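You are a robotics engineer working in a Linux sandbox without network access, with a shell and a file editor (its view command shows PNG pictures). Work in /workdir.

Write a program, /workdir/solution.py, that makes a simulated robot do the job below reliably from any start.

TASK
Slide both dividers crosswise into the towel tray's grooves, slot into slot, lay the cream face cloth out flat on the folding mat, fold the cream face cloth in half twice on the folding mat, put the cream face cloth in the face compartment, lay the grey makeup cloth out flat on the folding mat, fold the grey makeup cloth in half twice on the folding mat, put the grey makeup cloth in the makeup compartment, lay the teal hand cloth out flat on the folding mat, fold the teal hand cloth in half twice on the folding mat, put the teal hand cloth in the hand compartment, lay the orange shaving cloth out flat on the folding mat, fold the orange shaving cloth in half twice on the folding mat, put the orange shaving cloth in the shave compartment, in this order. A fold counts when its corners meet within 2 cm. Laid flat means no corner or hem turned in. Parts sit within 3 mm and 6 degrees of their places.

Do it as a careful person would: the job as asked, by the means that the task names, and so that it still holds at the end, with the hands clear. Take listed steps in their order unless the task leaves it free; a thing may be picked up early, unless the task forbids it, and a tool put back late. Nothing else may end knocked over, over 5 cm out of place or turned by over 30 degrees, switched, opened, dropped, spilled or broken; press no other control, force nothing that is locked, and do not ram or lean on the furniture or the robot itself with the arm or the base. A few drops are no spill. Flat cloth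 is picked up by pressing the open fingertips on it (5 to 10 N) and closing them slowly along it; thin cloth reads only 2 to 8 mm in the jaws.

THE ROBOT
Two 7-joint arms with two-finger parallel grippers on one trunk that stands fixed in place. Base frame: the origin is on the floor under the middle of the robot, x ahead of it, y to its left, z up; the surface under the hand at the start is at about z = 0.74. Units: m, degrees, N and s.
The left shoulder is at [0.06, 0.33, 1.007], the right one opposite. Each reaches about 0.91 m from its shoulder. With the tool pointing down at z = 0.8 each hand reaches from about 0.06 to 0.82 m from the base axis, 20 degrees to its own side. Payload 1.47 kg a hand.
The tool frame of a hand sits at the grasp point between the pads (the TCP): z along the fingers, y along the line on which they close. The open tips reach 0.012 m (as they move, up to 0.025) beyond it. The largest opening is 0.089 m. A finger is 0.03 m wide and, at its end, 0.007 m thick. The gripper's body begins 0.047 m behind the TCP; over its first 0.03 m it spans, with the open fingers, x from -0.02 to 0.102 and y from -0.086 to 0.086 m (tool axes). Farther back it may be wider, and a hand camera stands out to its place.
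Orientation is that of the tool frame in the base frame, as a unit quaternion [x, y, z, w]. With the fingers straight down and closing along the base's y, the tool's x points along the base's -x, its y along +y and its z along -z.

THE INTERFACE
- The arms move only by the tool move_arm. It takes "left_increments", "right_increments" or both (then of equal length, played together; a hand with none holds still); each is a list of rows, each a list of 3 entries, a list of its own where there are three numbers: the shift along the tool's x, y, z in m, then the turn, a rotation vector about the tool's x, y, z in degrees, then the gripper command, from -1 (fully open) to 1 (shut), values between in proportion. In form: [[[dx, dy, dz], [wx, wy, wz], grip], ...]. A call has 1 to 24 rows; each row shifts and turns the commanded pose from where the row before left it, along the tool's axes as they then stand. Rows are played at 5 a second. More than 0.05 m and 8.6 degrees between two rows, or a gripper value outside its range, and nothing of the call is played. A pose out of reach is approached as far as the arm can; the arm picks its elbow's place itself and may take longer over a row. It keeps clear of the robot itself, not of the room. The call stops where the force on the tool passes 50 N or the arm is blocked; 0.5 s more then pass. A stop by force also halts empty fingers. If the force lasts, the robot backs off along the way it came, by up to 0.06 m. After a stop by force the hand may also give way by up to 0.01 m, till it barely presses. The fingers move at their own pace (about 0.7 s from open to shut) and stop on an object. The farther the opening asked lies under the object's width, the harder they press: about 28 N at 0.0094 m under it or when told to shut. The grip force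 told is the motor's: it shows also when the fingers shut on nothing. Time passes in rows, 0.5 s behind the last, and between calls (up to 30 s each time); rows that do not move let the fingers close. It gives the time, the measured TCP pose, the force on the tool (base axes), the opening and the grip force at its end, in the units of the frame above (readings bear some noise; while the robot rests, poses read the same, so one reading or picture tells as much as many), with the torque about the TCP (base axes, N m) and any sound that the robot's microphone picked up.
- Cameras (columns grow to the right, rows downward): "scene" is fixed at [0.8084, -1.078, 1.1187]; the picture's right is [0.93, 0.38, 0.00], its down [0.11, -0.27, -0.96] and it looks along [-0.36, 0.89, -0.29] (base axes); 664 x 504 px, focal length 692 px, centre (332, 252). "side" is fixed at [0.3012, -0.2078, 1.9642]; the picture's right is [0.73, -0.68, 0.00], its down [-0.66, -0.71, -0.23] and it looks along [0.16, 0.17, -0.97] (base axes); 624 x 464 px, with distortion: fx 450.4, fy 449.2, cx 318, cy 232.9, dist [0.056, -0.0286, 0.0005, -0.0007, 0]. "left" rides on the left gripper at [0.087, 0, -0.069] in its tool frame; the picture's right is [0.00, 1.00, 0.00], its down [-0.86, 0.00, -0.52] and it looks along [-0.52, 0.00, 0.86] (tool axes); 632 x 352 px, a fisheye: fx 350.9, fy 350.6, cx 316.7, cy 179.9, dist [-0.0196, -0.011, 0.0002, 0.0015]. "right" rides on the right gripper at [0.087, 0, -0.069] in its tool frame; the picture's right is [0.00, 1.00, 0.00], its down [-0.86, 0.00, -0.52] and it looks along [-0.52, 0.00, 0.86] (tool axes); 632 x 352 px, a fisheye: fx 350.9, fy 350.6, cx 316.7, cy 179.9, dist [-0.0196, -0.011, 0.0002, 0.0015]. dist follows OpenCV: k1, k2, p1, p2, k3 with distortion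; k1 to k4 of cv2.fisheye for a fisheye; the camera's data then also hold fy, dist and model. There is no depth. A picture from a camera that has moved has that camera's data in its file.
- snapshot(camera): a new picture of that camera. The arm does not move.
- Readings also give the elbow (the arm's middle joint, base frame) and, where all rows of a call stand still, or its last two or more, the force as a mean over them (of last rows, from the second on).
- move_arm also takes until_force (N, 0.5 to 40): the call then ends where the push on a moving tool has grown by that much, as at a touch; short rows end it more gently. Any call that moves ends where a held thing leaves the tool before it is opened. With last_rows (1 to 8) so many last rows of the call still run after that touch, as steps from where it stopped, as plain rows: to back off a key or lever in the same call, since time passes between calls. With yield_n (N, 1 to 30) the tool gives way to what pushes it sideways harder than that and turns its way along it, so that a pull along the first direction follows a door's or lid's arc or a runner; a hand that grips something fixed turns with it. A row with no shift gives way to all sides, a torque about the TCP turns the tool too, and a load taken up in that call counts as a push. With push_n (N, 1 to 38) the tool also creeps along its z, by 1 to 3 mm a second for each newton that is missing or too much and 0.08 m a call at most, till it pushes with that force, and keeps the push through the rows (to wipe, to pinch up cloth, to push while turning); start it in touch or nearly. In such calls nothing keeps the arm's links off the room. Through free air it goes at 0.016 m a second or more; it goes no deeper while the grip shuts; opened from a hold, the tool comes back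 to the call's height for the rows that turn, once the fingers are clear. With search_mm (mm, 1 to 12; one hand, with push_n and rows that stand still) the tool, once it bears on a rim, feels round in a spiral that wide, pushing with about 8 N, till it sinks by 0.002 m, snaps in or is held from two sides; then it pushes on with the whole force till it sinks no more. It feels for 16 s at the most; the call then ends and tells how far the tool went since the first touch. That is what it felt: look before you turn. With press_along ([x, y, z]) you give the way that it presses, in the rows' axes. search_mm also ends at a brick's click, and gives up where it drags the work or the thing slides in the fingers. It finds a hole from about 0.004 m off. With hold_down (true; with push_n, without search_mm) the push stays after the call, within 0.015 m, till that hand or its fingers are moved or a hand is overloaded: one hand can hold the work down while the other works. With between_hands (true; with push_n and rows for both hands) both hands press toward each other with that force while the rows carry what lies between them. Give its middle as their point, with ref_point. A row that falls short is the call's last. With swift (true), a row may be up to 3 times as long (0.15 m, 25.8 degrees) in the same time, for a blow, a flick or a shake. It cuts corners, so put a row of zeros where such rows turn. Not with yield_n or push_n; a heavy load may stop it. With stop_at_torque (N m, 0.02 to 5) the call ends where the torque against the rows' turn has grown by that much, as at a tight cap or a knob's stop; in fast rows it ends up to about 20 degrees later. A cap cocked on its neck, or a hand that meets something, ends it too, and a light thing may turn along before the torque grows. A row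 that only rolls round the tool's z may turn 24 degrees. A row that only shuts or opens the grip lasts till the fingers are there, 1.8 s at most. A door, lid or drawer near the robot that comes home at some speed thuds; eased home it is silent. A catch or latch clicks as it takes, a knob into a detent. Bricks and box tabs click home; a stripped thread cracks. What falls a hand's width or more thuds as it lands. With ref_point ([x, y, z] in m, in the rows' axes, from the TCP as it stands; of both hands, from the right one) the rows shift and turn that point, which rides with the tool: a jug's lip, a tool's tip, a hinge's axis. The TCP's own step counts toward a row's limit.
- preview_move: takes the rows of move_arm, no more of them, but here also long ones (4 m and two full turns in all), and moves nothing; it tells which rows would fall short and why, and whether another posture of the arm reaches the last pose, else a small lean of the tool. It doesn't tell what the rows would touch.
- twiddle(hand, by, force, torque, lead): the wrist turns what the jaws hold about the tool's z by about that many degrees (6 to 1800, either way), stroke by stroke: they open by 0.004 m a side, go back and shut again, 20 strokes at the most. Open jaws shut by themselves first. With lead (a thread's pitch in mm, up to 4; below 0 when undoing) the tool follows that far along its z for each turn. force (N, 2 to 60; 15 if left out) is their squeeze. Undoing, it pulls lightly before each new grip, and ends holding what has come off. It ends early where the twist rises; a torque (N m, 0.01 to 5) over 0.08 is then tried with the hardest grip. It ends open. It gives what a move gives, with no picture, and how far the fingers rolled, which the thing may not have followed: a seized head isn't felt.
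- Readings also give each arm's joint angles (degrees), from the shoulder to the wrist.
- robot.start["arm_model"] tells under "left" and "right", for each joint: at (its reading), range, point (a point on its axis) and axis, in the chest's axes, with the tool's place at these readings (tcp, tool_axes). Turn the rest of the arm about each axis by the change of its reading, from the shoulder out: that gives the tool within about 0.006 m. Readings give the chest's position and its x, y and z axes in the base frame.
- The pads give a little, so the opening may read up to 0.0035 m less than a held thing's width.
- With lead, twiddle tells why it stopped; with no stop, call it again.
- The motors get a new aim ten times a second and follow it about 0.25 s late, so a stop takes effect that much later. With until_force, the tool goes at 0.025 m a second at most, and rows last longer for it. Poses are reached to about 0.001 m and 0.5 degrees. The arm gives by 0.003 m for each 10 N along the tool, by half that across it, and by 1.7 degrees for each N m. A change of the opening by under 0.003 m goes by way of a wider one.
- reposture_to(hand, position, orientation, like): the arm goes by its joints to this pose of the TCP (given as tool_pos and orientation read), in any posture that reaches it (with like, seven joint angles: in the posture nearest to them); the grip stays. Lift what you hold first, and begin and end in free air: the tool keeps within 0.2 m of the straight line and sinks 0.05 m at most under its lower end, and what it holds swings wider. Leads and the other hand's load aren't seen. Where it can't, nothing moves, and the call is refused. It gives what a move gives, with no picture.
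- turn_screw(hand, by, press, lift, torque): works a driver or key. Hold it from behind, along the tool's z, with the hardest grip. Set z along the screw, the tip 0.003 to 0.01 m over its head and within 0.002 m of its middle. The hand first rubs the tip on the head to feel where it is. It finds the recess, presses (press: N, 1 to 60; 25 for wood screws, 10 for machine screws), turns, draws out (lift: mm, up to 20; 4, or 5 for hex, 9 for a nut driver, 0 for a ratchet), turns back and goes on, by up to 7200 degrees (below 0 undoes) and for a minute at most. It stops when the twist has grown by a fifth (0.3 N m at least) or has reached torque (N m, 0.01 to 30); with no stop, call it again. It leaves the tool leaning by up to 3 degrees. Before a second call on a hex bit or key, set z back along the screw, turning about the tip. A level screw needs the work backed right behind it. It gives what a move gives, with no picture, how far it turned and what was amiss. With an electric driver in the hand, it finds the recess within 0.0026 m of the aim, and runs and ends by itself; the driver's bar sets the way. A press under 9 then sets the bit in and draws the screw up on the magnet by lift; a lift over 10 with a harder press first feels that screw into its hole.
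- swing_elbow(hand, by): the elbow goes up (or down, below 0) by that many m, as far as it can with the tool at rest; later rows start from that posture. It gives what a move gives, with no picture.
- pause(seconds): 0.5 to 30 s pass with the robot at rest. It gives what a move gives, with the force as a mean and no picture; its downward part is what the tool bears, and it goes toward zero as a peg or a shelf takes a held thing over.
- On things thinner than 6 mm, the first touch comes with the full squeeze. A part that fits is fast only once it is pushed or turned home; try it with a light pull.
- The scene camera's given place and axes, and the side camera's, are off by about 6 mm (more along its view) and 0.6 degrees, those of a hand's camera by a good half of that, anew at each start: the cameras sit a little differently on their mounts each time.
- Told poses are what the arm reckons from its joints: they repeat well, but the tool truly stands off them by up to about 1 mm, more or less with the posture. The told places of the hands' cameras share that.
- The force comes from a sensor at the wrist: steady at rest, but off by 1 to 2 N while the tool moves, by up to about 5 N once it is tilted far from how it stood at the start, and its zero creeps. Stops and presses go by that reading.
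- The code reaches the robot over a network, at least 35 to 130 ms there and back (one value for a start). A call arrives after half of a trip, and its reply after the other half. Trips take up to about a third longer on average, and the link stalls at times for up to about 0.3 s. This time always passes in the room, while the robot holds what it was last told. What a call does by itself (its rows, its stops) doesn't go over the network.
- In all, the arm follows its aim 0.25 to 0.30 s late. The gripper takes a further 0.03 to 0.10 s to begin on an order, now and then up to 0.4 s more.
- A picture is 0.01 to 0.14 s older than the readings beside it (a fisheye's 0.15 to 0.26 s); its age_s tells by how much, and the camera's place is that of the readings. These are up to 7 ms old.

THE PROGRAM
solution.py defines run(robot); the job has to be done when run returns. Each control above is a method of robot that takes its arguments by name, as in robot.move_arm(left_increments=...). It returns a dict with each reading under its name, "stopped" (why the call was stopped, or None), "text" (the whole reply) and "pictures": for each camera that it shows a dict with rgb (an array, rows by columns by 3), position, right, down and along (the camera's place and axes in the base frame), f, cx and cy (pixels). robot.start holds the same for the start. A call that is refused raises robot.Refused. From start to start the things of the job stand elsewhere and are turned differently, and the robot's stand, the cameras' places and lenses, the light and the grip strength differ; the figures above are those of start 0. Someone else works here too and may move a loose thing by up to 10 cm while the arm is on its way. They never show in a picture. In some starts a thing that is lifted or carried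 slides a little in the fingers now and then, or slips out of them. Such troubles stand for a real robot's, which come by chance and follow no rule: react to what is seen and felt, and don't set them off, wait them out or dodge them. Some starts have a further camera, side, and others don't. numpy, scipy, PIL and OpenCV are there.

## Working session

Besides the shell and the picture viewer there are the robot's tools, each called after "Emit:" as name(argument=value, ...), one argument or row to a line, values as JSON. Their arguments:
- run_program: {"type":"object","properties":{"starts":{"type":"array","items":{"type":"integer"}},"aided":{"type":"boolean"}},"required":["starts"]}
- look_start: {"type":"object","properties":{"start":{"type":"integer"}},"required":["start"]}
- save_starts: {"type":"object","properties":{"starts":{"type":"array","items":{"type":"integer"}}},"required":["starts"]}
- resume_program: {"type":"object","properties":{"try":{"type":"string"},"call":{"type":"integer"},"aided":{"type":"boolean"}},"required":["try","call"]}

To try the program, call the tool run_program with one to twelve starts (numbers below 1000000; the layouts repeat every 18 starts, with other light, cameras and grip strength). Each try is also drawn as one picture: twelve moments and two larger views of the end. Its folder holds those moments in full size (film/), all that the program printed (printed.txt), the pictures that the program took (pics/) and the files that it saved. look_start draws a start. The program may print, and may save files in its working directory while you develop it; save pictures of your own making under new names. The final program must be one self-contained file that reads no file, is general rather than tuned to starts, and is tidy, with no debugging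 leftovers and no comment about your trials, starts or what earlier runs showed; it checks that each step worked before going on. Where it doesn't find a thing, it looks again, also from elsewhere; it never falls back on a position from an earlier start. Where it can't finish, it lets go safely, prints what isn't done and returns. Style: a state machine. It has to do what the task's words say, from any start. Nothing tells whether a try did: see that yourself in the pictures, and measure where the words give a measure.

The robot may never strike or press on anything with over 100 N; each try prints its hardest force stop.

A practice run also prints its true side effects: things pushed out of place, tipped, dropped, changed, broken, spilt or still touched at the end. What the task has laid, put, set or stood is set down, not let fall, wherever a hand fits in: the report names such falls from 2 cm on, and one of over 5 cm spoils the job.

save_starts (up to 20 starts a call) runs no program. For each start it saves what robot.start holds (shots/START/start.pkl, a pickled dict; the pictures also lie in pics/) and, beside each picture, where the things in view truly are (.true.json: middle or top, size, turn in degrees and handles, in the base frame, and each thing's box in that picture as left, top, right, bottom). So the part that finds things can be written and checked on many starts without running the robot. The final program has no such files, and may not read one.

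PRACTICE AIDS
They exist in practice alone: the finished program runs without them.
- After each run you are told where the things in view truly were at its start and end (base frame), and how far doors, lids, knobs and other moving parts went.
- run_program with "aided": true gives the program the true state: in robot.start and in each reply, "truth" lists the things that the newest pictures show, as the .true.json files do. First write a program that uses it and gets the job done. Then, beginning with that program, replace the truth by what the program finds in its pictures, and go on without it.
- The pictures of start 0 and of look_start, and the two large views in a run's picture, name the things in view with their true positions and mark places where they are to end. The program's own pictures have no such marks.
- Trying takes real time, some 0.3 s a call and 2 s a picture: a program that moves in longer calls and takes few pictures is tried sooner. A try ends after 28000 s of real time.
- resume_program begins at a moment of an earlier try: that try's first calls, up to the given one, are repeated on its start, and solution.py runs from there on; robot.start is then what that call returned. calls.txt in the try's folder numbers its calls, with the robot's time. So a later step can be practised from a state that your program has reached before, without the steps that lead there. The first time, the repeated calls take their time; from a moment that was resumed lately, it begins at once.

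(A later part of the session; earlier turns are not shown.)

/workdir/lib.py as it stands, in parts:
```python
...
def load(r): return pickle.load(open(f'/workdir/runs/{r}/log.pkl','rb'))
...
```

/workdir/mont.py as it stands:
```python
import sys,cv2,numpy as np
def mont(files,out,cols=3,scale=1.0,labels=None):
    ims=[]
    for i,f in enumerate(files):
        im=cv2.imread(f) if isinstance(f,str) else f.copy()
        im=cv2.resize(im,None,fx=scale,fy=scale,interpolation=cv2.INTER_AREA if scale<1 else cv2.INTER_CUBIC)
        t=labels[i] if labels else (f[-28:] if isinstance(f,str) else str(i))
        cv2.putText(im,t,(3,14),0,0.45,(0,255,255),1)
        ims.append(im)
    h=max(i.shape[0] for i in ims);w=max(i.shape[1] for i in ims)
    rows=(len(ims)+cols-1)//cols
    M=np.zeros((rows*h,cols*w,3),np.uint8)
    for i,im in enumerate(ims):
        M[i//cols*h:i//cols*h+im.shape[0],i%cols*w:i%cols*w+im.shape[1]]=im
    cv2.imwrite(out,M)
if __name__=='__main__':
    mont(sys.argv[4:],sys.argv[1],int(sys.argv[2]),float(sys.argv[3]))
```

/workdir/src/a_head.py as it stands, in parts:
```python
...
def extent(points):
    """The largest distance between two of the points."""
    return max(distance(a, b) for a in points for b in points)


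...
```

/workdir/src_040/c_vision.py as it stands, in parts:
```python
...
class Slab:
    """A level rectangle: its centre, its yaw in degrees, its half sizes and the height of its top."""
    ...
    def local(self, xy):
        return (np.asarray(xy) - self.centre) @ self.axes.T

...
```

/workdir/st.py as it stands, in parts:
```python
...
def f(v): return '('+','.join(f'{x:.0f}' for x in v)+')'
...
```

View /workdir/runs/049_start4017/film.png

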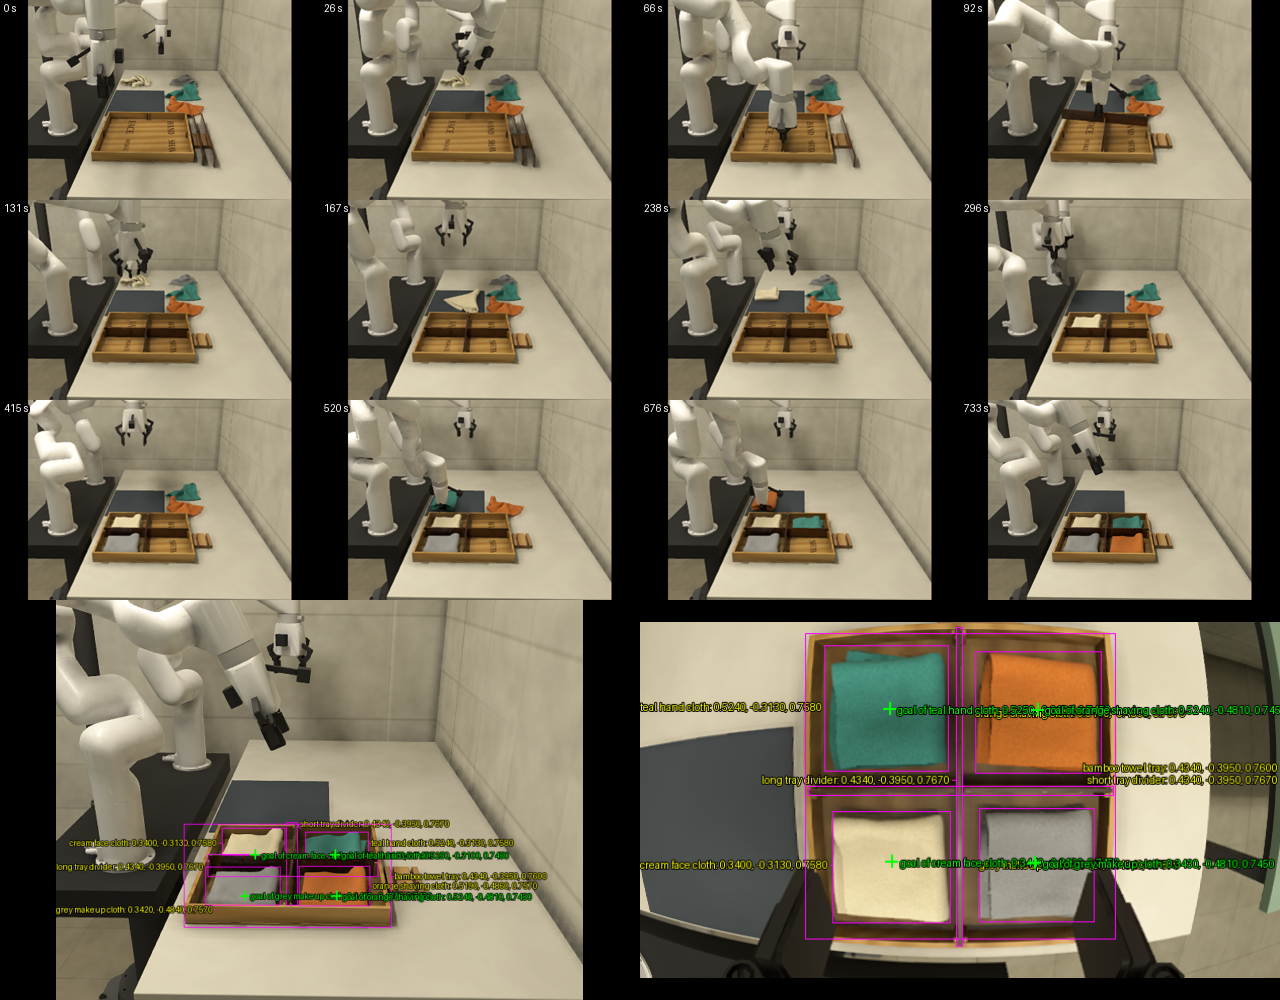

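```bash
cd /workdir; cat t34.py; cat src/e_outline.py; cat t46.py; cat mk3.py t48.py; ls runs/049_start4017/pics/*.png | tr '\n' ' ' | sed 's#runs/049_start4017/pics/##g'
```

```text
from st import *
import re
ims=[];labs=[];RR={}
for pat in sys.argv[2:]:
  for t in trials(pat):
    S=t['S']; o=[1,0,3,2]
    if 'tray' not in S or not S['tray']['a'][1]: continue
    name=t['run'][1:3]+t['run'][-2:]+t['item'][:2]+str(S['tray']['call'])
    if not re.search(sys.argv[1],name): continue
    if t['run'] not in RR: RR={t['run']:Replay(t['run'])}
    R=RR[t['run']]; i=S['tray']['call']; v=R.view(i); m=np.array(R.truth(i,'folding mat')['top']); c=S['tray']['c'][o]/1e3+m
    g=Grid(c[3,:2]+(.015,-.012),.04,FLOOR_Z+.018,.00025); im=v.sample(g.points); im=u8(im/np.nanpercentile(im,99)*250)
    for p,col in zip(c,((255,0,0),(0,255,0),(0,255,255),(0,0,255))):
        q=(g.frame.local(v.on_plane(v.pixels(p),FLOOR_Z+.018))+.04)/.00025; cv2.circle(im,(int(q[1]),int(q[0])),3,col,-1)
    ims.append(im[::-1,::-1].copy()); labs.append(name)
mont(ims,'v/a.png',4,1.0,labs)
class Corner:
    """A pointed place of an outline: its tip, the directions of its two legs, and how much it looks like a hem's corner."""

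    def __init__(self, points, index):
        def leg(sign):
            run = points[(index + sign * np.arange(4, 120)) % len(points)]
            way = unit(run[20:26].mean(0) - run[:6].mean(0))
            stray = np.abs((run - run[:26].mean(0)) @ left_of(way)) > 0.0015 + 0.08 * 0.001 * np.arange(len(run))
            return run[:26].mean(0), way, 0.001 * (4 + np.r_[stray, True].argmax())

        (a, self.back, self.back_length), (b, self.on, self.on_length) = leg(-1), leg(1)
        self.index, self.inward = index, unit(self.back + self.on)
        self.angle = (heading(self.back) - heading(self.on)) % 360
        sharp = meeting(a, self.back, b, self.on)
        blunt = distance(sharp, points[index])
        self.tip = sharp if blunt < 0.006 else points[index]
        self.merit = (np.exp(-((self.angle - 88) / 26) ** 2) / (1 + (blunt / 0.006) ** 2)
                      * np.sqrt(min(self.back_length, 0.08) * min(self.on_length, 0.08)) / 0.08)


class Outline:
    """The outline of a cloth as seen from above; cut holds the points where it runs out of sight."""

    def __init__(self, points, area, centre, cut):
        self.points, self.area, self.centre, self.cut = points, area, centre, cut

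    def bends(self, reach, least):
        """The indices where the outline, followed over so many mm each way, turns most, and by at least this angle."""
        ahead, behind = np.roll(self.points, -reach, 0) - self.points, self.points - np.roll(self.points, reach, 0)
        turn = wrap(np.degrees(np.arctan2(*ahead.T[::-1]) - np.arctan2(*behind.T[::-1])))
        return np.flatnonzero((turn > least) & (turn == ndimage.maximum_filter1d(turn, 2 * reach + 1, mode="wrap")))

    def corners(self):
        return [Corner(self.points, i) for i in self.bends(14, 32)
                if not len(self.cut) or np.linalg.norm(self.cut - self.points[i], axis=1).min() > 0.008]

    def farthest(self, way):
        return self.points[(self.points @ way).argmax()]

    def border(self, place, way):
        """Where the line through a place leaves the outline in a direction."""
        return self.points[((self.points - place) @ way - 3 * np.abs((self.points - place) @ left_of(way))).argmax()]

    def tips(self, yaw):
        """The corners of the layers that stick out at the near left of a folded cloth, the outermost first."""
        near = self.points[np.linalg.norm(self.points - self.farthest(direction(yaw + 135)), axis=1) < 0.04]
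        return [near[(near @ direction(yaw + turn)).argmax()] for turn in (135, 110, 160)]

    def steps(self, yaw):
        """The same, with every small step that a layer's corner makes in an outline seen from straight above."""
        outermost, steps = self.farthest(direction(yaw + 135)), self.points[self.bends(3, 22)]
        return [outermost, *steps[np.linalg.norm(steps - outermost, axis=1) < 0.023]]

    def stretch(self, first, last):
        return self.points[np.arange(first, first + (last - first) % len(self.points) + 1) % len(self.points)]

    def quadrangle(self):
        """The corners, counter-clockwise, of the four lines that fit the outline best, and its farthest stray from them."""
        centre, size, yaw = cv2.minAreaRect(self.points.astype(np.float32))
        local = Slab(centre, yaw, size, 0).local(self.points)
        tips = [int((local @ signs).argmax()) for signs in ((1, 1), (-1, 1), (-1, -1), (1, -1))]
        normals, offsets, stray = [], [], 0.0
        for first, last in zip(tips, np.roll(tips, -1)):
            side = self.stretch(first, last)
            if len(side) < 40:
                return self.points[tips], np.inf
            normals.append(np.linalg.eigh(np.cov(side[8:-8].T))[1][:, 0])
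            offsets.append(side[8:-8].mean(0) @ normals[-1])
            stray = max(stray, np.abs(side @ normals[-1] - offsets[-1]).max())
        corners = np.array([np.linalg.lstsq([normals[k - 1], normals[k]], [offsets[k - 1], offsets[k]])[0]
                            for k in range(4)])
        return corners, max(stray, *(np.linalg.norm(self.points - c, axis=1).min() for c in corners))


from st import *
rows=[]
for pat in ('039','040','041','043'):
  for t in trials(pat):
    S=t['S']; o=[1,0,3,2]
    if 'tray' not in S or 'f2' not in S: continue
    c=S['tray']['c'][o]; m=S['f2']['c'][o]
    rows.append((pat,t['run'][-2:]+t['item'][:2],S['tray']['a'][-1]*1e3,extent(c[:,:2]),S['packet']['a'][-1]*1e3,extent(m[:,:2]),(c[:3,:2]-c[3,:2]).round().astype(int).tolist(),((c[:3,:2]-c[3,:2])-(m[:3,:2]-m[3,:2])).round().astype(int).tolist()))
for r in sorted([r for r in rows if r[0]=='043'],key=lambda r:r[2]): print(r[0],r[1],*np.round(r[2:6]).astype(int),r[6],r[7])
A=np.array([r[6] for r in rows if r[0] in('041','043')]); print(len(A)); print(np.median(A,0),A.std(0))
A=np.array([r[7] for r in rows if r[0] in('041','043')]); print(np.median(A,0),A.std(0))
from st import *
out=[];RR={}
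for pat in sys.argv[1:]:
  for t in trials(pat):
    S=t['S']; o=[1,0,3,2]
    if 'tray' not in S or not S['tray']['a'][0]: continue
    if t['run'] not in RR: RR={t['run']:Replay(t['run'])}
    R=RR[t['run']]; R.E.mark_table(); i=S['tray']['call']; j=S['inside']['call']; m=np.array(R.truth(i,'folding mat')['top']); c=S['tray']['c'][o]/1e3+m
    vs=[R.view(j),R.view(i)]; R.E.update('tray',vs[:1]); yaw=wrap(R.E.slabs['tray'].yaw,90)
    outl=[R.E.cloth(t['item'],[v],c[:,:2].mean(0)+(.06,-.06),.14,FLOOR_Z+.012) for v in vs]
    tips=outl[1].steps(yaw); top=top_corner(vs[1],tips[0],(direction(yaw),direction(yaw-90)),FLOOR_Z+.022)
    if top is None: continue
    g=Grid(c[:,:2].mean(0)+(.06,-.06),.1,FLOOR_Z+.015,.0006)
    ims=[u8(im/np.nanpercentile(im,99)*250)[::-1,::-1].copy() for im in (v.sample(g.points) for v in vs)]
    out.append(dict(name=t['run'][1:3]+t['run'][-2:]+t['item'][:2]+str(i),c=c,yaw=yaw,pts=[x.points for x in outl],cut=[x.cut for x in outl],tips=tips,top=top,ims=ims,h=S['tray']['top'],w=[S[k]['a'] for k in S if k.startswith('scoop')][-1]))
pickle.dump(out,open('cache3.pkl','wb')); print(len(out))
from lib import *
D=pickle.load(open('cache3.pkl','rb')); X=[];Y=[]
for d in D:
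    F=Slab(d['top'],d['yaw'],(0,0),0); f=[]
    for P in d['pts']:
        L=F.local(P)*1e3
        f+=[L[(L[:,0]>a)&(L[:,0]<b),1].min() for a,b in ((-20,25),(50,70),(90,110))]
    L=F.local(d['pts'][0])*1e3
    f+=[L[(L[:,1]>a)&(L[:,1]<b),0].max() for a,b in ((-30,0),(-110,-80))]+[L[(L[:,1]>-115)&(L[:,1]<-95),0].min()]
    T=F.local(d['tips'])*1e3; f+=[T[:,1].max(),T[:,0].min()]
    X.append(f); Y.append(np.r_[(F.local(d['c'][:,:2])*1e3).ravel(),extent(d['c'][:,:2])*1e3])
X=np.array(X);Y=np.array(Y); print(X.mean(0).round(1),X.std(0).round(1))
y=Y[:,1]
for cols in ([],[9],[0],[3],[0,9],[3,9],[9,10],[0,9,10],[3,9,10],[0,1,2,9,10],list(range(11))):
    A=np.c_[X[:,cols],np.ones(len(X))]; w=np.linalg.lstsq(A,y)[0]; r=y-A@w; k=np.argsort(r)[:4]
    print(cols,w.round(2),r.std().round(2),[(D[i]['name'],round(r[i]),round(y[i]),round(Y[i,-1])) for i in k])
000_left.png 000_right.png 000_scene.png 000_side.png 005_left.png 006_right.png 008_left.png 009_right.png 012_left.png 013_right.png 015_right.png 018_right.png 024_right.png 027_right.png 028_left.png 030_right.png 038_left.png 052_right.png 054_right.png 055_left.png 058_right.png 066_left.png 080_right.png 082_left.png 083_right.png 086_left.png 098_right.png 111_left.png 112_right.png 121_left.png 122_right.png 131_left.png 132_right.png 140_left.png 141_right.png 147_right.png 158_right.png 161_right.png 163_left.png 164_right.png 166_left.png 174_right.png 182_left.png 183_right.png 191_left.png 192_right.png 200_left.png 201_right.png 213_left.png 214_right.png 219_right.png 233_right.png 235_right.png 241_left.png 242_right.png 244_left.png 252_right.png 259_left.png 260_right.png 268_left.png 269_right.png 277_left.png 278_right.png 285_left.png 286_right.png 294_left.png 295_right.png 300_right.png 311_right.png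 313_right.png 315_left.png 316_right.png 318_right.png 326_left.png 333_left.png 334_right.png 342_left.png 343_right.png 351_left.png 352_right.png 359_left.png 360_right.png 371_left.png 372_right.png 377_right.png 389_right.png 394_right.png 396_right.png 
```

```bash
cd /workdir; cat src/d_eyes.py; cat lib.py
```

```text
def gripper_parts(width):
    """Convex bodies, in the tool frame, around the pads, the knuckles and, last, the rest of the hand."""
    def body(*sections):
        return np.array([(x, y, z) for xs, ys, z in sections for x in xs for y in ys])

    tip, half = tip_reach(width) + 0.002, width / 2
    waist = ((-0.017, 0.017), (half - 0.002, half + 0.017), tip - 0.042)
    pad = body(((-0.013, 0.013), (half - 0.002, half + 0.009), tip), waist)
    knuckle = body(waist, ((-0.020, 0.020), (half - 0.008, half + 0.025), tip - 0.055))
    palm = body(*[((-0.05, 0.11), (-0.08, 0.08), z) for z in (-0.04, -0.35)])
    return pad, pad * [1, -1, 1], knuckle, knuckle * [1, -1, 1], palm


def table_grid(z):
    return Grid((0.55, 0.0), (0.5, 0.95), z, 0.005)


class Eyes:
    """Takes pictures with the hand cameras and keeps the places of the mat and the tray up to date."""

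    def __init__(self, robot, hands):
        self.robot, self.hands = robot, hands
        self.white, self.mount = {}, {hand: np.zeros(6) for hand in HANDS}
        self.slabs, self.table = {}, None

    def snap(self, hand):
        picture = self.robot.snapshot(camera=hand)["pictures"][hand]
        if hand not in self.white:
            colours = picture["rgb"].reshape(-1, 3)
            self.white[hand] = np.median(colours[colours.min(1) >= np.percentile(colours.min(1), 80)], 0)
        view = View(picture, self.white[hand], self.mount[hand])
        view.hand = hand
        for owner in HANDS:
            for part in gripper_parts(self.hands.width(owner))[:-1 if owner == hand else None]:
                view.hide(self.hands.rotation(owner).apply(part) + self.hands.reading[owner + "_tool_pos"])
        return view

    def look(self, *cameras, **poses):
        """Brings the hands to the poses and returns a view for each of the cameras."""
        self.hands.travel(**poses)
        return [self.snap(hand) for hand in cameras]

    def update(self, name, views, afresh=False):
        """Measures the mat or the tray, near its last place or else anywhere; tells whether it was found."""
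        fits = [] if afresh else [fit_slab(self.slabs[name], name, views)]
        if afresh or fits[0][0] > 0.003:
            half, z = SLABS[name]
            grid = table_grid(z)
            rgb = composite(views, grid)
            centre, yaw = likeliest(grid, shows(rgb, *SURFACES[name]) - 0.5 * shows(rgb, "table", "divider"), half)
            fits += [fit_slab(Slab(centre, wrap(yaw + turn, 180), half, z), name, views) for turn in (0, 90)]
        misfit, slab = min(fits, key=lambda fit: fit[0])
        found = misfit < (0.007 if self.mount["right"].any() else 0.016)
        if found:
            self.slabs[name] = slab
        return found

    def calibrate(self, views):
        """Finds how the cameras sit on the hands, so that all views agree on the mat and the tray."""
        def apply(x):
            self.mount = {"left": x[:6], "right": x[6:12]}
            self.slabs = {name: slab.placed(*p) for (name, slab), p in zip(self.slabs.items(), x[12:].reshape(2, 3))}
            for view in views:
                view.seat(self.mount[view.hand])

        def misfit(x):
            apply(x)
            return np.concatenate([border_misfit(view, self.slabs[name], sides) for view, name, sides in borders]
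                                  + [x[:12] * np.tile(np.repeat([0.3, 0.17], 3), 2)])

        x = np.concatenate([self.mount[hand] for hand in HANDS] + [np.r_[s.centre, s.yaw] for s in self.slabs.values()])
        for reach in (0.012, 0.004):
            borders = [(view, name, border_pixels(view, slab, name, reach))
                       for view in views for name, slab in self.slabs.items()]
            x = optimize.least_squares(misfit, x, loss="soft_l1", f_scale=0.0005, ftol=1e-4,
                                       x_scale=np.r_[np.full(12, 0.001), [0.001, 0.001, 0.2] * 2]).x
            apply(x)

    def mark_table(self):
        """Marks the work area round the mat; it begins where the mat or the tray does, whichever is nearer."""
        mat, tray = self.slabs["mat"], self.slabs["tray"]
        ahead = direction(wrap(mat.yaw, 90))
        near = min(s.centre @ ahead - np.abs(s.axes @ ahead) @ s.half for s in (mat, tray)) - 0.002
        self.table = Slab(mat.centre + ahead * (near + 0.3 - mat.centre @ ahead), heading(ahead), (0.3, 0.7), TABLE_Z)

    def spot_dividers(self, views):
        """The rough centre and yaw of the dividers that stand outside the tray."""
        grid = table_grid(0.772)
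        rgb = composite(views, grid)
        free = (self.slabs["tray"].outside(grid.xy) > 0.005) & (self.table.outside(grid.xy) < 0)
        return likeliest(grid, shows(rgb, "divider", "tray", "cream") & (tones(rgb)[..., 0] < -0.8) & free, (0.17, 0.03))

    def silhouette(self, colour, views, grid):
        """Where every view that sees the spot shows the cloth of this colour, and where no view sees.

        Overexposed, the cream cloth looks like the table, so glare on the mat or in the tray counts as cream.
        In the tray the lower layers lie in shadow, so brightness counts for little there."""
        evening = 0.8 if self.slabs["tray"].outside(grid.frame.centre) < 0 else 0
        may_glare = (colour == "cream") & (np.min([slab.outside(grid.xy) for slab in self.slabs.values()], 0) < -0.004)
        mask = unseen = True
        for view in views:
            rgb = cv2.GaussianBlur(view.sample(grid.points), (3, 3), 0)
            glare = may_glare & shows(rgb, "table") & (rgb.max(-1) > 0.93 * view.glare)
            evened = rgb / rgb.mean(-1, keepdims=True) ** evening
            mask &= grid.snug(shows(rgb, colour) | glare, evened) | np.isnan(rgb[..., 0])
            unseen &= np.isnan(rgb[..., 0])
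        unseen |= self.table.outside(grid.xy) > 0
        return grid.blob(mask & ~unseen, 0.013), unseen

    def cloth(self, colour, views, centre, half=0.3, z=MAT_Z + 0.002):
        """The outline of a cloth near a place, or None."""
        grid = Grid(centre, half, z, half / 240)
        mask, unseen = self.silhouette(colour, views, grid)
        if grid.area(mask) < 0.004:
            return None
        cut = grid.xy[unseen & (cv2.dilate(mask.astype(np.uint8), grid.disc(0.006)) > 0)]
        return Outline(grid.outline(mask), grid.area(mask), grid.xy[mask].mean(0), cut)


def top_hem(view, corner, along, outward, z, first):
    """A point and the direction of the innermost straight step down in brightness that runs toward a corner, or None."""
    way, across = np.arange(first, first + 0.036, 0.001), np.arange(-0.036, 0.014, 0.0005)
    slopes = np.linspace(-0.3, 0.3, 25)
    offsets = across + slopes[:, None, None] * (way - way.mean())[:, None]
    points = corner + way[:, None, None] * along + offsets[..., None] * outward
    rgb = view.sample(lifted(points.reshape(-1, len(across), 2), z)).reshape(*offsets.shape, 3)
    light = np.log(rgb @ np.median(np.nan_to_num(rgb[:, :, 0], nan=1), (0, 1)) ** 3).mean(1)
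    fine, coarse = (ndimage.gaussian_filter1d(light, width, order=1) for width in (1.5, 6))
    steps = np.nan_to_num(np.minimum(coarse - fine, -fine))
    found = np.flatnonzero((steps.max(0) > 0.018) & (steps.max(0) == ndimage.maximum_filter1d(steps.max(0), 9)))
    if not len(found):
        return None
    return corner + way.mean() * along + across[found[0]] * outward, along + slopes[steps[:, found[0]].argmax()] * outward


def top_corner(view, corner, ways, z):
    """The corner of a folded cloth's top layer, near that of its outline, from which the hems run two ways; or None."""
    for first in (0.02, 0.005):
        hems = [top_hem(view, corner, along, -inward, z, first) for along, inward in (ways, ways[::-1])]
        if None in hems:
            return None
        corner = meeting(*hems[0], *hems[1])
    return corner


def top_edges(view, centre):
    """The long straight streaks near a place that, seen from above, have the colour of a standing divider."""
    grid = Grid(centre, 0.25, DIVIDER_Z)
    rgb = cv2.GaussianBlur(view.sample(grid.points), (3, 3), 0)
    brightness, red, yellow = np.moveaxis(np.nan_to_num(tones(rgb)), -1, 0)
    ridge = cv2.morphologyEx(red - 0.45 * yellow, cv2.MORPH_TOPHAT, grid.disc(0.017))
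    points, edges = grid.xy[(ridge > 0.09) & (brightness < -0.6) & (red > 0.13) & (red < 0.42)], []
    for _ in range(7):
        if len(points) < 300:
            break
        offsets = np.round((points[::3] - centre) @ direction(np.arange(0, 180, 0.5)) / 0.002).astype(int) + 200
        votes = ndimage.uniform_filter1d(np.array([np.bincount(o, minlength=401) for o in offsets.T], float), 3)
        angle, offset = np.unravel_index(votes.argmax(), votes.shape)
        across = np.abs((points - centre) @ direction(angle / 2) - (offset - 200) * 0.002)
        line, points = points[across < 0.005], points[across > 0.015]
        middle, along = line.mean(0), np.linalg.eigh(np.cov(line.T))[1][:, 1]
        way = np.sort((line - middle) @ along)
        streak = max(np.split(way, np.flatnonzero(np.diff(way) > 0.025) + 1), key=np.ptp)
        if len(np.unique(streak // 0.002)) > 70:
            edges.append(Slab(middle + along * streak[[0, -1]].mean(), heading(along), (np.ptp(streak) / 2, 0), DIVIDER_Z))
    return edges


def read_labels(view, tray):
    """Which quarter of the tray bears which word, as signs along the tray's axes."""
    def pattern(ink):
        strokes = (np.diff(1 * (ink > 0.5)) > 0).sum(1)
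        rows, columns = np.nonzero((ink > 0.5) & (ndimage.median_filter(strokes, 5) >= 0.3 * strokes.max())[:, None])
        if len(rows) < 20:
            raise Trouble("the tray's labels can't be read")
        crop = cv2.resize(ink[rows.min():rows.max() + 1, columns.min():columns.max() + 1], (96, 16),
                          interpolation=cv2.INTER_AREA)
        crop = cv2.GaussianBlur(crop, (0, 0), 1.5)
        return unit((crop - crop.mean()).ravel()), np.log((np.ptp(columns) + 1) / (np.ptp(rows) + 1))

    words = [pattern(cv2.putText(np.zeros((120, 500), np.uint8), word.upper(), (20, 80), cv2.FONT_HERSHEY_TRIPLEX,
                                 2, 1, 3).astype(np.float32)) for word in COMPARTMENTS.values()]
    quarters, inks = [np.array(q) for q in ((1, 1), (1, -1), (-1, 1), (-1, -1))], []
    for quarter in quarters:
        red = view.sample(Grid(tray.at(quarter * (tray.half / 2 - 0.002)), 0.07, FLOOR_Z, yaw=tray.yaw).points)[..., 0]
        red = np.nan_to_num(red, nan=np.nanmedian(red))[::-1, ::-1].copy()
        ink = 1 - red / cv2.morphologyEx(red, cv2.MORPH_CLOSE, np.ones((11, 11)))
        inks.append(np.clip(ink / np.percentile(ink, 99), 0, 1))
    best = None
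    for turn in range(4):
        scores = np.array([[seen @ word - 0.5 * abs(shape - word_shape) for word, word_shape in words]
                           for seen, shape in (pattern(np.rot90(ink, turn)) for ink in inks)])
        order = optimize.linear_sum_assignment(-scores.T)[1]
        total = scores[order, range(4)].sum()
        if best is None or total > best[0]:
            best = total, order
    return {word: quarters[i] for word, i in zip(COMPARTMENTS.values(), best[1])}


import glob,pickle,json
exec(''.join(open(f).read() for f in sorted(glob.glob('/workdir/src/[a-z]_*.py'))))
from mont import mont
def truth(s):
    T={}
    for f in glob.glob(f'/workdir/shots/{s%18}/pics/*.true.json'):
        for t in json.load(open(f))['things']: T[t['name']]=t
    return T
def load(r): return pickle.load(open(f'/workdir/runs/{r}/log.pkl','rb'))
def u8(a): return np.nan_to_num(a).clip(0,255).astype(np.uint8)[...,::-1].copy()
np.set_printoptions(precision=3,suppress=True,linewidth=200)
class Replay:
    """Eyes on a logged run"""
    def __init__(s,run):
        s.L=load(run); s.start=s.L[0][2]; s.H=Hands(s); s.E=Eyes(s,s.H)
        try: d=pickle.load(open(f'/workdir/runs/{run}/eyes.pkl','rb')); s.E.white,s.E.mount=d['white'],d['mount']; s.E.slabs={k:Slab(*v) for k,v in d['slabs'].items()}
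        except FileNotFoundError: pass
    def snapshot(s,camera): return s.L[s.i][2]
    def view(s,i):
        s.i=i; s.H.reading=[r for n,k,r in s.L[:i+1] if 'left_tool_pos' in r][-1]
        return s.E.snap(list(s.L[i][2]['pictures'])[0])
    def truth(s,i,name):
        for n,k,r in s.L[i::-1]:
            for t in r.get('truth') or []:
                if name in t['name']: return t
def show(rgb): return u8(rgb*170)
PAL=np.array([[200,200,200],[90,60,40],[40,120,160],[170,240,250],[140,120,120],[130,140,20],[20,90,230],[20,70,90],[0,0,120],[255,0,255],[0,255,0]],np.uint8)
def lab(rgb):
    o=np.zeros(rgb.shape,np.uint8)
    for i,n in enumerate(TONES): o[shows(rgb,n)]=PAL[i]
    return o
def cache(*tags,f='cache.pkl'):
    out=[]
    for o in pickle.load(open('/workdir/'+f,'rb')):
        if o['tag'] in tags:
            vs=[]
            for d in o['views']: v=View.__new__(View); v.__dict__=d; vs.append(v)
            out.append(dict(o,views=vs))
    return out
```

```bash
cd /workdir; python - <<'E'
import cv2,numpy as np
from mont import mont
r='runs/049_start4017/pics/'
ims=[cv2.imread(r+f) for f in ('294_left.png','295_right.png','311_right.png','313_right.png')]
mont(ims,'v/a.png',2,1.2,['294','295','311','313'])
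E
```

```text
(no output)
```

View /workdir/v/a.png

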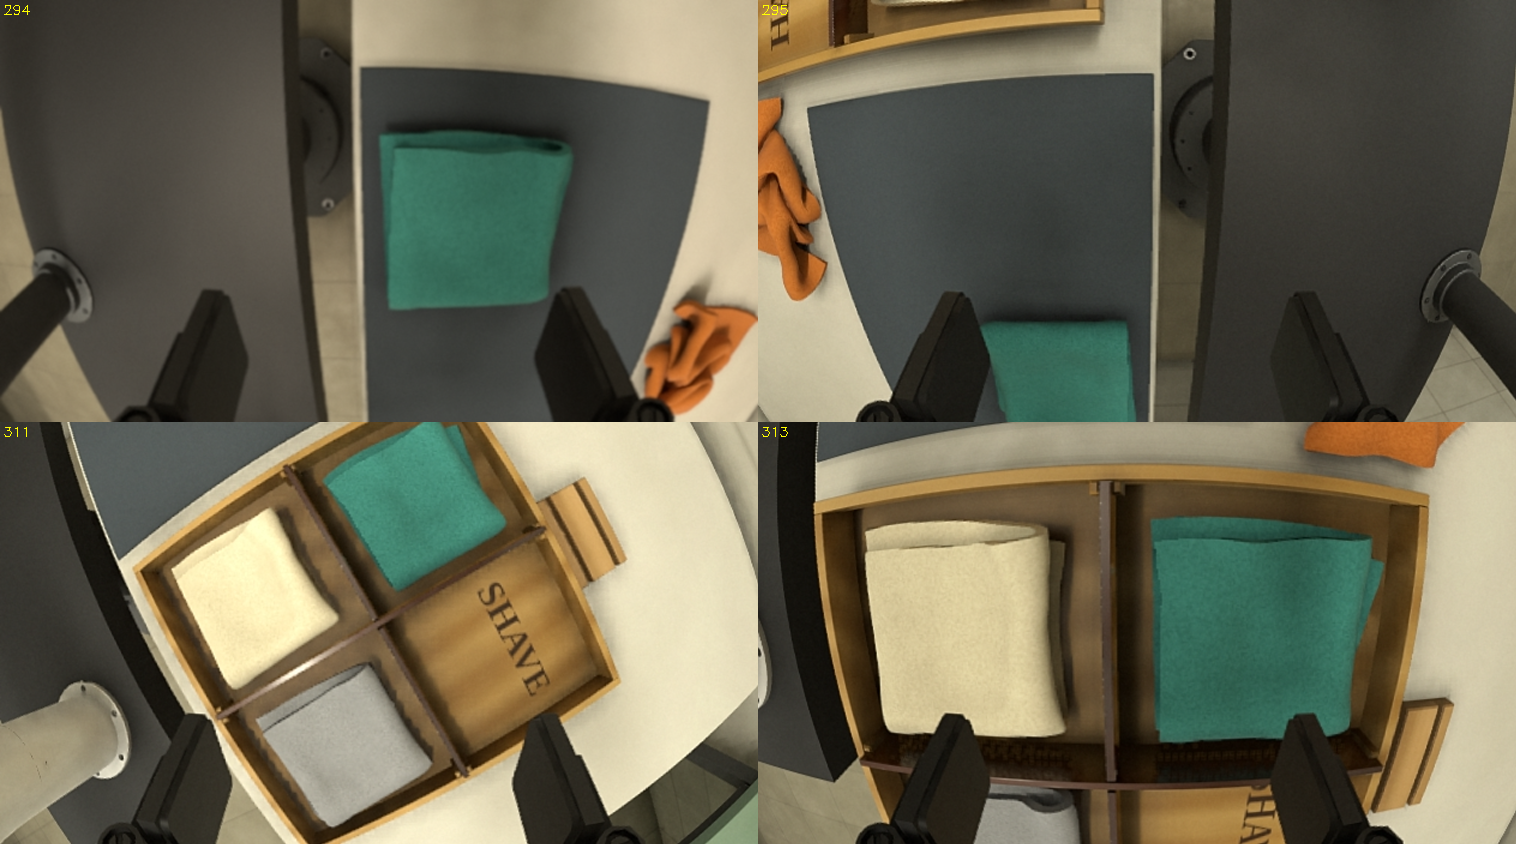

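```bash
cd /workdir; cat st.py; python t46.py | tail -14; cat src/q.py; cat b.sh
```

```text
from lib import *
import sys
def trials(pat):
    out=[]
    for d in sorted(glob.glob(f'/workdir/runs/{pat}*/data.pkl')):
        D=pickle.load(open(d,'rb')); cur=None
        for e in D:
            if e['tag']=='INSPECT' and e['a'][0]=='FOLD_ONCE':
                c=e['c']; idx=[int((c[:,:2]@s).argmax()) for s in ((1,1),(-1,1),(-1,-1),(1,-1))]
                cur=dict(run=d.split('/')[-2],item=e['item'],idx=idx,T=e['T'],S={}); out.append(cur); st='flat'
            elif e['tag'] in('INSPECT','FIND_CLOTH','RECOVER'):
                if cur is not None and cur['item']==e['item']: cur['end']=e['tag']
                cur=None
            if cur is not None:
                tag=e['tag']
                while tag in cur['S']: tag+='+'
                cur['S'][tag]=dict(e,c=e['c'][cur['idx']]*1e3)
    return out
def spread(c,n=2): return max(np.linalg.norm((c[i]-c[j])[:n]) for i in range(4) for j in range(i))
def f(v): return '('+','.join(f'{x:.0f}' for x in v)+')'
def rel(c): return ''.join(f(np.r_[(c[i]-c[1])[:2]]) for i in (0,3,2))+f'={spread(c):.0f}/{spread(c,3):.0f}'
if __name__=='__main__':
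    tr=trials(sys.argv[1]); keys=[k for k in tr[0]['T'] if len({t['T'][k] for t in tr})>1]; vals={k:sorted({t['T'][k] for t in tr}) for k in keys}; print(vals)
    for t in tr:
        S=t['S']; o=[t['run'][9:],t['item'][:2],''.join(str(vals[k].index(t['T'][k])) for k in keys)]
        if 'CHECK_HALF' in S: c=S['CHECK_HALF']['c']; o+=['1:'+f(c[0]-c[1])+f(c[3]-c[2])]
        for n in sys.argv[2:] or ('FOLD_AGAIN','laid','STOW'):
            if n in S: o+=[n[:1]+':'+rel(S[n]['c'])+f"h{S[n]['top']*1e3:.0f}"]
        print(*o,t.get('end',''))
043 82te 25 22 17 18 [[1, 5], [0, 22], [0, 7]] [[-6, 3], [6, 7], [6, 6]]
043 81or 26 26 13 11 [[-13, -6], [-10, 5], [3, 14]] [[-15, -9], [-13, -5], [5, 3]]
043 85cr 30 25 17 15 [[-22, -12], [-18, 0], [-12, 9]] [[-15, -8], [-13, -3], [2, 3]]
87
[[-1.  3.]
 [ 0. 13.]
 [ 1. 12.]] [[6.075 4.305]
 [5.129 4.24 ]
 [3.501 2.879]]
[[-6. -2.]
 [-3.  1.]
 [ 4.  5.]] [[5.234 3.556]
 [5.087 2.904]
 [2.253 1.632]]
np.set_printoptions(precision=4,suppress=True,linewidth=200,legacy='1.25')
import traceback
DATA=[]; T={}
class Dev(Job):
    SNAP=('held','scoop','free','f1','f2','laid'); LIMIT=900; LOOPS=4
    def true(s):
        S=s.robot
        t=S.truth(s.item) if s.todo else None
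        if not t: return ''
        if s.item in DIVIDERS:
            tr=S.truth('face compartment'); return f"{((np.array(t['centre'])-tr['top']-[.0905,-.0855,.0225])*1e3).round(1)} yaw{t['yaw']} tilt{t['tilt']} trayyaw{tr['yaw']}"
        c=np.array(t['own_corners']); m=np.array(S.truth('folding mat')['top']); d=np.sort([distance(c[i],c[j]) for i in range(4) for j in range(i)])
        return f"{((c-m)*1e3).round().astype(int).tolist()} open{t['lies_open']} top{round((t['top_z']-.743)*1e3)} d{(d*1e3).round().astype(int).tolist()}".replace(', ',',')
    def rec(s,tag,*a):
        t=s.robot.truth(s.item) if s.todo else None
        if t and 'own_corners' in t:
            DATA.append(dict(item=s.item,tag=tag,a=a,call=len(s.robot.log)-1,t=s.robot.now,c=np.array(t['own_corners'])-s.robot.truth('folding mat')['top'],top=t['top_z']-.743,open=t['lies_open'],T=dict(T),seen=None if s.corners is None else s.mat.local(s.corners),mid=t['centre'],comp=s.robot.truth(COMPARTMENTS[s.item]+' comp')['top']))
            pickle.dump(DATA,open('data.pkl','wb'))
    def note(s,*a):
        s.rec(*a)
        s.robot.say('   .',*[round(x,4) if isinstance(x,float) else x for x in a],'|',s.true() if a[0] not in ('rect','edge','box','inside','held','free','f1','f2','laid','hang','scoop','pinch') else '')
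        if s.SNAP and a[0] in s.SNAP: s.robot.snapshot(camera='right' if a[0]!='hang' else 'scene')
    def tune(s): pass
    def step(s,state):
        S=s.robot; item=s.todo[0] if s.todo else ''
        if state is State.FIND_CLOTH and not s.tries(state): s.tune()
        if S.now>s.LIMIT or os.path.exists('/workdir/STOP'): raise Trouble('dev limit')
        if item in COMPARTMENTS and max(s.tries(State.DRAW_OUT),s.tries(State.SPREAD)-3,s.tries(State.FOLD_ONCE)+2)>s.LOOPS and state is State.INSPECT: raise Trouble('dev loops')
        if item in DIVIDERS and s.tries(state)>8: raise Trouble('dev loops')
        n=super().step(state)
        keep=s.todo; s.todo=[item] if item else []; s.rec(state.name,n.name); S.say(f'@{len(S.log)-1} t={S.now:.0f}',item,state.name,'->',n.name,s.true()); s.todo=keep
        if state is State.SURVEY:
            save_eyes(s.eyes); t=S.truth('folding mat')
            if t and len(s.eyes.slabs)>1: S.say('   . cal',*[(((s.eyes.slabs[n].centre-t['top'][:2]-o)*1e3).round(1),round(s.eyes.slabs[n].yaw,2)) for n,o in (('mat',0),('tray',[.065,-.39]))])
        return n
def run(robot):
    cv2.setNumThreads(1)
    S = Spy(robot)
    try: Exp(S).run()
    except Exception: S.say(traceback.format_exc()); print('CRASH',traceback.format_exc()[-400:])
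    finally: S.dump()
def restore(s,run):
    d=pickle.load(open(f'/workdir/runs/{run}/eyes.pkl','rb')); E=s.eyes; E.white,E.mount=d['white'],d['mount']; E.slabs={k:Slab(*v) for k,v in d['slabs'].items()}; E.mark_table()
    s.quarters={'face':np.array([-1,1]),'makeup':np.array([-1,-1]),'hand':np.array([1,1]),'shave':np.array([1,-1])}
#!/bin/sh
cd /workdir; if [ -n "$1" ]; then cat src/[a-z]_*.py src/dev.py src/q.py src/$1.py > solution.py; else cat src/[a-z]_*.py | sed -e '/^ *self\.note(/d' -e '/^    def note(self/,+2d' > solution.py; fi; python lint.py
```

```bash
cd /workdir; cat src/c_vision.py | sed -n 1,140p; grep -n "def camera_pose" -A14 src/b_motion.py
```

```text
# ---------------------------------------------------------------- cameras

class Slab:
    """A level rectangle: its centre, its yaw in degrees, its half sizes and the height of its top."""

    def __init__(self, centre, yaw, half, z):
        self.centre, self.yaw, self.half, self.z = np.array(centre, float), float(yaw), np.array(half, float), z
        self.axes = np.array([direction(yaw), direction(yaw + 90)])

    def at(self, *local):
        return self.centre + np.squeeze(local) @ self.axes

    def local(self, xy):
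        return (np.asarray(xy) - self.centre) @ self.axes.T

    def outside(self, xy):
        """How far points lie outside; negative inside."""
        return (np.abs(self.local(xy)) - self.half).max(-1)

    def midline(self, share):
        """Points along a share of the line through the centre in the yaw's direction."""
        return self.centre + np.outer(np.linspace(-share, share, 9) * self.half[0], self.axes[0])

    def placed(self, x, y, yaw):
        return Slab((x, y), yaw, self.half, self.z)


class Grid:
    """A level raster: rows run along the yaw's direction and columns to its left."""

    def __init__(self, centre, half, z, cell=0.001, yaw=0.0):
        self.frame, self.cell = Slab(centre, yaw, np.broadcast_to(half, 2), z), cell
        shape = np.round(2 * self.frame.half / cell).astype(int) + 1
        self.xy = self.frame.at(np.stack(np.indices(shape), -1) * cell - self.frame.half)
        self.points = np.dstack([self.xy, np.full(shape, z)])

    def disc(self, diameter):
        return cv2.getStructuringElement(cv2.MORPH_ELLIPSE, (int(diameter / self.cell) | 1,) * 2)

    def blob(self, mask, thinnest):
        """The largest part of a mask, without holes and without streaks thinner than the given width."""
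        parts, count = ndimage.label(cv2.morphologyEx(mask.astype(np.uint8), cv2.MORPH_OPEN, self.disc(thinnest)))
        if count == 0:
            return np.zeros_like(mask)
        core = parts == 1 + np.argmax(np.bincount(parts.ravel())[1:])
        return ndimage.binary_fill_holes(mask & (cv2.dilate(core.astype(np.uint8), self.disc(thinnest)) > 0))

    def snug(self, mask, rgb):
        """The mask with its border moved to where the colour is halfway between those of its two sides."""
        def blur(image):
            return cv2.GaussianBlur(image, (0, 0), 0.004 / self.cell).reshape(image.shape)

        seen, rgb = np.isfinite(rgb[..., 0]), np.nan_to_num(rgb)
        sides = [cv2.erode((side & seen).astype(np.float32), self.disc(0.009))[..., None] for side in (mask, ~mask)]
        inner, outer = (blur(rgb * side) / (blur(side) + 1e-9) for side in sides)
        border = (sum(sides) == 0) & (np.minimum(*map(blur, sides)) > 0.001)
        return np.where(border[..., 0] & seen, ((rgb - 0.45 * inner - 0.55 * outer) * (inner - outer)).sum(-1) > 0, mask)

    def area(self, mask):
        return mask.sum() * self.cell ** 2

    def outline(self, mask):
        """The border of a mask's largest part: points 1 mm apart, counter-clockwise."""
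        contours = cv2.findContours(mask.astype(np.uint8), cv2.RETR_EXTERNAL, cv2.CHAIN_APPROX_NONE)[0]
        columns, rows = max(contours, key=cv2.contourArea)[:, 0].T
        points = ndimage.gaussian_filter1d(self.xy[rows, columns], 1.5, axis=0, mode="wrap")
        if cv2.contourArea(points.astype(np.float32), True) < 0:
            points = points[::-1]
        points = np.vstack([points, points[:1]])
        way = np.r_[0, np.cumsum(np.linalg.norm(np.diff(points, axis=0), axis=1))]
        return np.column_stack([np.interp(np.arange(0, way[-1], 0.001), way, c) for c in points.T])


class View:
    """A picture of a hand camera, with the table's colour and a correction of the camera's seat on its mount."""

    def __init__(self, picture, white, mount):
        self.picture = picture
        self.focal = np.array([picture["f"], picture["fy"]])
        self.centre = np.array([picture["cx"], picture["cy"]])
        self.told = Rotation.from_matrix(np.column_stack([picture[k] for k in ("right", "down", "along")]))
        self.seat(mount)
        self.rgb = ((picture["rgb"] + 4.0) / (white + 4.0)).astype(np.float32)
        self.glare = 250 / (white.max() + 4.0)
        overexposed = (picture["rgb"].max(2) >= 250) & (self.rgb.min(2) > 0.7 * self.glare)
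        self.rgb[overexposed] = self.rgb[overexposed].max(1, keepdims=True)

    def seat(self, mount):
        self.place = self.picture["position"] + self.told.apply(mount[:3])
        self.axes = (self.told * Rotation.from_rotvec(mount[3:])).as_matrix()

    def hide(self, points):
        """Blanks what lies behind the convex body of these points."""
        if ((points - self.place) @ self.axes[:, 2]).max() > 0:
            mask = np.zeros(self.rgb.shape[:2], np.uint8)
            cv2.fillConvexPoly(mask, cv2.convexHull(self.pixels(points).round().astype(np.int32)), 1)
            self.rgb[mask > 0] = np.nan

    def bend(self, angle):
        return angle * np.polyval(np.r_[self.picture["dist"][::-1], 1], angle ** 2)

    def pixels(self, points):
        local = (np.asarray(points) - self.place) @ self.axes
        radius = np.hypot(local[..., 0], local[..., 1]) + 1e-12
        angle = np.minimum(np.arctan2(radius, local[..., 2]), 1.4)
        return local[..., :2] * (self.bend(angle) / radius)[..., None] * self.focal + self.centre

    def rays(self, pixels):
        flat = (np.asarray(pixels) - self.centre) / self.focal
        bent = np.linalg.norm(flat, axis=-1) + 1e-12
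        angle = bent
        for _ in range(8):
            angle = angle + bent - self.bend(angle)
        return np.concatenate([flat * (np.sin(angle) / bent)[..., None], np.cos(angle)[..., None]], -1) @ self.axes.T

    def on_plane(self, pixels, z):
        rays = self.rays(pixels)
        return self.place[:2] + rays[..., :2] * ((z - self.place[2]) / rays[..., 2])[..., None]

    def sample(self, points):
        """Colours relative to the table's at an array (rows, columns, 3) of points; NaN where unseen."""
        where = self.pixels(points).astype(np.float32)
        return cv2.remap(self.rgb, where[..., 0], where[..., 1], cv2.INTER_LINEAR, borderValue=(np.nan,) * 3)


def composite(views, grid):
    """The grid's colours, each from the nearest camera that sees it."""
    samples = np.array([view.sample(grid.points) for view in views])
    far = np.array([np.linalg.norm(grid.xy - view.place[:2], axis=-1) for view in views]) + 9 * np.isnan(samples[..., 0])
    return np.take_along_axis(samples, far.argmin(0)[None, ..., None], 0)[0]


def tones(rgb):
    """Log brightness, red over green, and yellow over blue less the yellowing of shadows."""
    r, g, b = np.moveaxis(np.log(rgb), -1, 0)
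    brightness = (r + g + b) / 3
    return np.stack([brightness, r - g, (r + g) / 2 - b + 0.1 * brightness], -1)


def shows(rgb, *names):
35:def camera_pose(xy, z, az, lean=0.0):
36-    """The pose of the open hand that brings its camera to a place."""
37-    p = pose(xy, z, az, FULL_OPEN, lean * direction(az))
38-    return p - np.r_[rotation_of(p).apply(CAMERA_FROM_TIPS), 0, 0, 0, 0]
39-
40-
41-def grip_command(width):
42-    return float(np.clip(1 - 2 * width / FULL_OPEN, -1, 1))
43-
44-
45-class Arm:
46-    """Kinematics of one arm."""
47-
48-    def __init__(self, start, hand):
49-        model = start["arm_model"][hand]
```

```bash
cd /workdir; sed -i "s/h=S\['tray'\]\['top'\],/h=S['tray']['top'],packet=[S[k]['a'] for k in S if k.startswith('packet')][-1],f2=[S[k]['c'][o] for k in S if k.startswith('packet')][-1],gap=S['tray']['a'][-1],/" mk3.py; time python mk3.py 038 039 040 041 043; cat > t49.py <<'E'
from lib import *
D=pickle.load(open('cache3.pkl','rb')); X=[];Y=[]
for d in D:
    F=Slab(d['top'],d['yaw'],(0,0),0); f={}
    L=F.local(d['pts'][1])*1e3
    f['farL']=L[(L[:,1]>-45),0].max(); f['farR']=L[(L[:,1]<-80),0].max()
    f['spN']=L[(L[:,0]<25),1].min(); f['spF']=L[(L[:,0]>90),1].min()
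    f['nearR']=L[(L[:,1]<-90),0].min(); f['leftF']=L[(L[:,0]>90),1].max()
    T=F.local(d['tips'])*1e3; f['ty']=T[:,1].max(); f['tx']=T[:,0].min()
    P=np.array(d['packet'][0])*1e3
    f['m1x'],f['m1y']=-P[1]; f['m2x'],f['m2y']=P[0]-P[1]; f['mty']=(P[2:,1]).max()-P[1,1]; f['mtx']=P[2:,0].min()-P[1,0]
    f['w']=d['w'][0]*1e3
    X.append(f); Y.append(np.r_[(F.local(d['c'][:,:2])*1e3).ravel(),extent(d['c'][:,:2])*1e3])
K=list(X[0]); X=np.array([[f[k] for k in K] for f in X]);Y=np.array(Y)
ok=np.array([d['gap']<.0195 for d in D]); print(len(D),ok.sum(),(Y[ok,-1]>=20).sum(),np.sort(Y[ok,-1])[-14:].round(1))
print(dict(zip(K,zip(X[ok].mean(0).round(1).tolist(),X[ok].std(0).round(1).tolist()))))
for j,n in ((0,'L1x'),(1,'L1y')):
    y=Y[ok,j]; cols=[]; print(n,y.mean().round(1),y.std().round(2))
    for it in range(4):
        def fit(c):
            A=np.c_[X[ok][:,c],np.ones(ok.sum())]; w=np.linalg.lstsq(A,y)[0]; return (y-A@w).std(),w
        b=min((c for c in range(len(K)) if c not in cols),key=lambda c:fit(cols+[c])[0]); cols.append(b); s,w=fit(cols); print('  ',[K[c] for c in cols],w.round(2),round(s,2))
print(K)
for i in np.argsort(-Y[:,-1]*ok)[:14]: print(D[i]['name'],round(D[i]['gap']*1e3),Y[i].round().astype(int),X[i].round().astype(int))
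E
python t49.py
```

```text
156
156 132 8 [18.7 18.7 18.9 19.  19.3 20.  20.  22.  22.8 23.1 23.3 23.6 28.3 51. ]
{'farL': (138.6, 2.6), 'farR': (129.0, 4.7), 'spN': (-133.0, 4.4), 'spF': (-110.6, 9.8), 'nearR': (-7.7, 5.7), 'leftF': (6.7, 3.7), 'ty': (12.9, 2.1), 'tx': (-2.6, 4.8), 'm1x': (4.2, 4.9), 'm1y': (3.8, 2.7), 'm2x': (3.5, 4.3), 'm2y': (12.9, 2.8), 'mty': (11.4, 3.0), 'mtx': (-1.5, 4.2), 'w': (15.9, 1.3)}
L1x -1.2 8.14
   ['tx'] [1.11 1.61] 6.16
   ['tx', 'w'] [ 1.17 -2.03 34.05] 5.55
   ['tx', 'w', 'spN'] [ 1.15 -2.    0.28 70.57] 5.42
   ['tx', 'w', 'spN', 'mtx'] [ 1.17 -1.85  0.26 -0.23 65.89] 5.34
L1y 1.1 3.66
   ['ty'] [  0.91 -10.64] 3.1
   ['ty', 'm2y'] [  0.83   0.36 -14.15] 2.94
   ['ty', 'm2y', 'spN'] [ 0.78  0.33  0.18 10.17] 2.85
   ['ty', 'm2y', 'spN', 'tx'] [ 0.63  0.37  0.17  0.16 11.38] 2.76
['farL', 'farR', 'spN', 'spF', 'nearR', 'leftF', 'ty', 'tx', 'm1x', 'm1y', 'm2x', 'm2y', 'mty', 'mtx', 'w']
3841cr137 8 [48 -5  0  7 -2  6  3 -2 51] [ 139  134 -131 -118   -7    5    6   -5   -7    2   -9   12   11  -10   11]
3841te321 16 [30 -2 11 13  3  3  3 -1 28] [ 143  131 -129 -126  -13    4   14    0   -6    3   -1   15   14   -7   12]
4053gr199 16 [-10  -7  -7   3   4  12   1  -3  24] [ 139  128 -138 -107  -10    5   12  -10    4    1    4   10    8    0   17]
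4169cr333 12 [-12  -5  -7   7   5  12   0  -1  23] [ 140  128 -134 -118   -9    6   13  -11    6   -1    6   10    6    2   16]
4379or349 17 [ 4 -9  5  8  2 14  0 -1 23] [ 139  127 -137 -101   -8    6   14    0    8    1    6    8   10    0   17]
4172gr317 18 [-14  -3 -11  10   0  15  -1   3  23] [ 138  127 -134 -101   -8    8   12  -12    5    8    5   15   13    0   16]
3837cr131 17 [-16   0  -6  11   1  14   1   1  22] [ 139  124 -132  -93  -15    2   13  -17   -1   -1    8    8    6    4   15]
4053te260 13 [-11  -6  -6   4   2  10   0  -2  20] [ 138  124 -136 -117  -13    2   11  -11    7    2    8   12    8    0   16]
3943te372 17 [17 12  7 19  6 17  1  0 20] [ 144  141 -124 -118    6   15   17    0    9    4    4   14    9    0   16]
4381cr156 18 [-4 -4 -4  5  3 14  0 -2 19] [ 140  126 -134 -135  -11    6   15   -2    8    2    5   11    9    0   16]
4061te502 14 [ 7 11  6 19  0 15  0  1 19] [ 137  125 -125 -110  -12    3   17    1    0    3   -1   14   10   -9   15]
3837gr203 15 [-9 -2 -6 14  1 14  1  1 19] [ 138  125 -135  -92   -9    7   13   -8    1    4    1   12   11    2   13]
4384gr242 19 [ 3  4  5 18  0 11  0  0 19] [ 138  132 -131 -111   -2    9   17    1    6    3    4   11   12    0   17]
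4060cr211 17 [20  3  9 14  3  9  2 -1 19] [ 140  135 -129 -130   -3    7   15    1    7    4    6   14   15    0   15]
real	1m45.440s
user	1m41.241s
sys	0m4.446s
```

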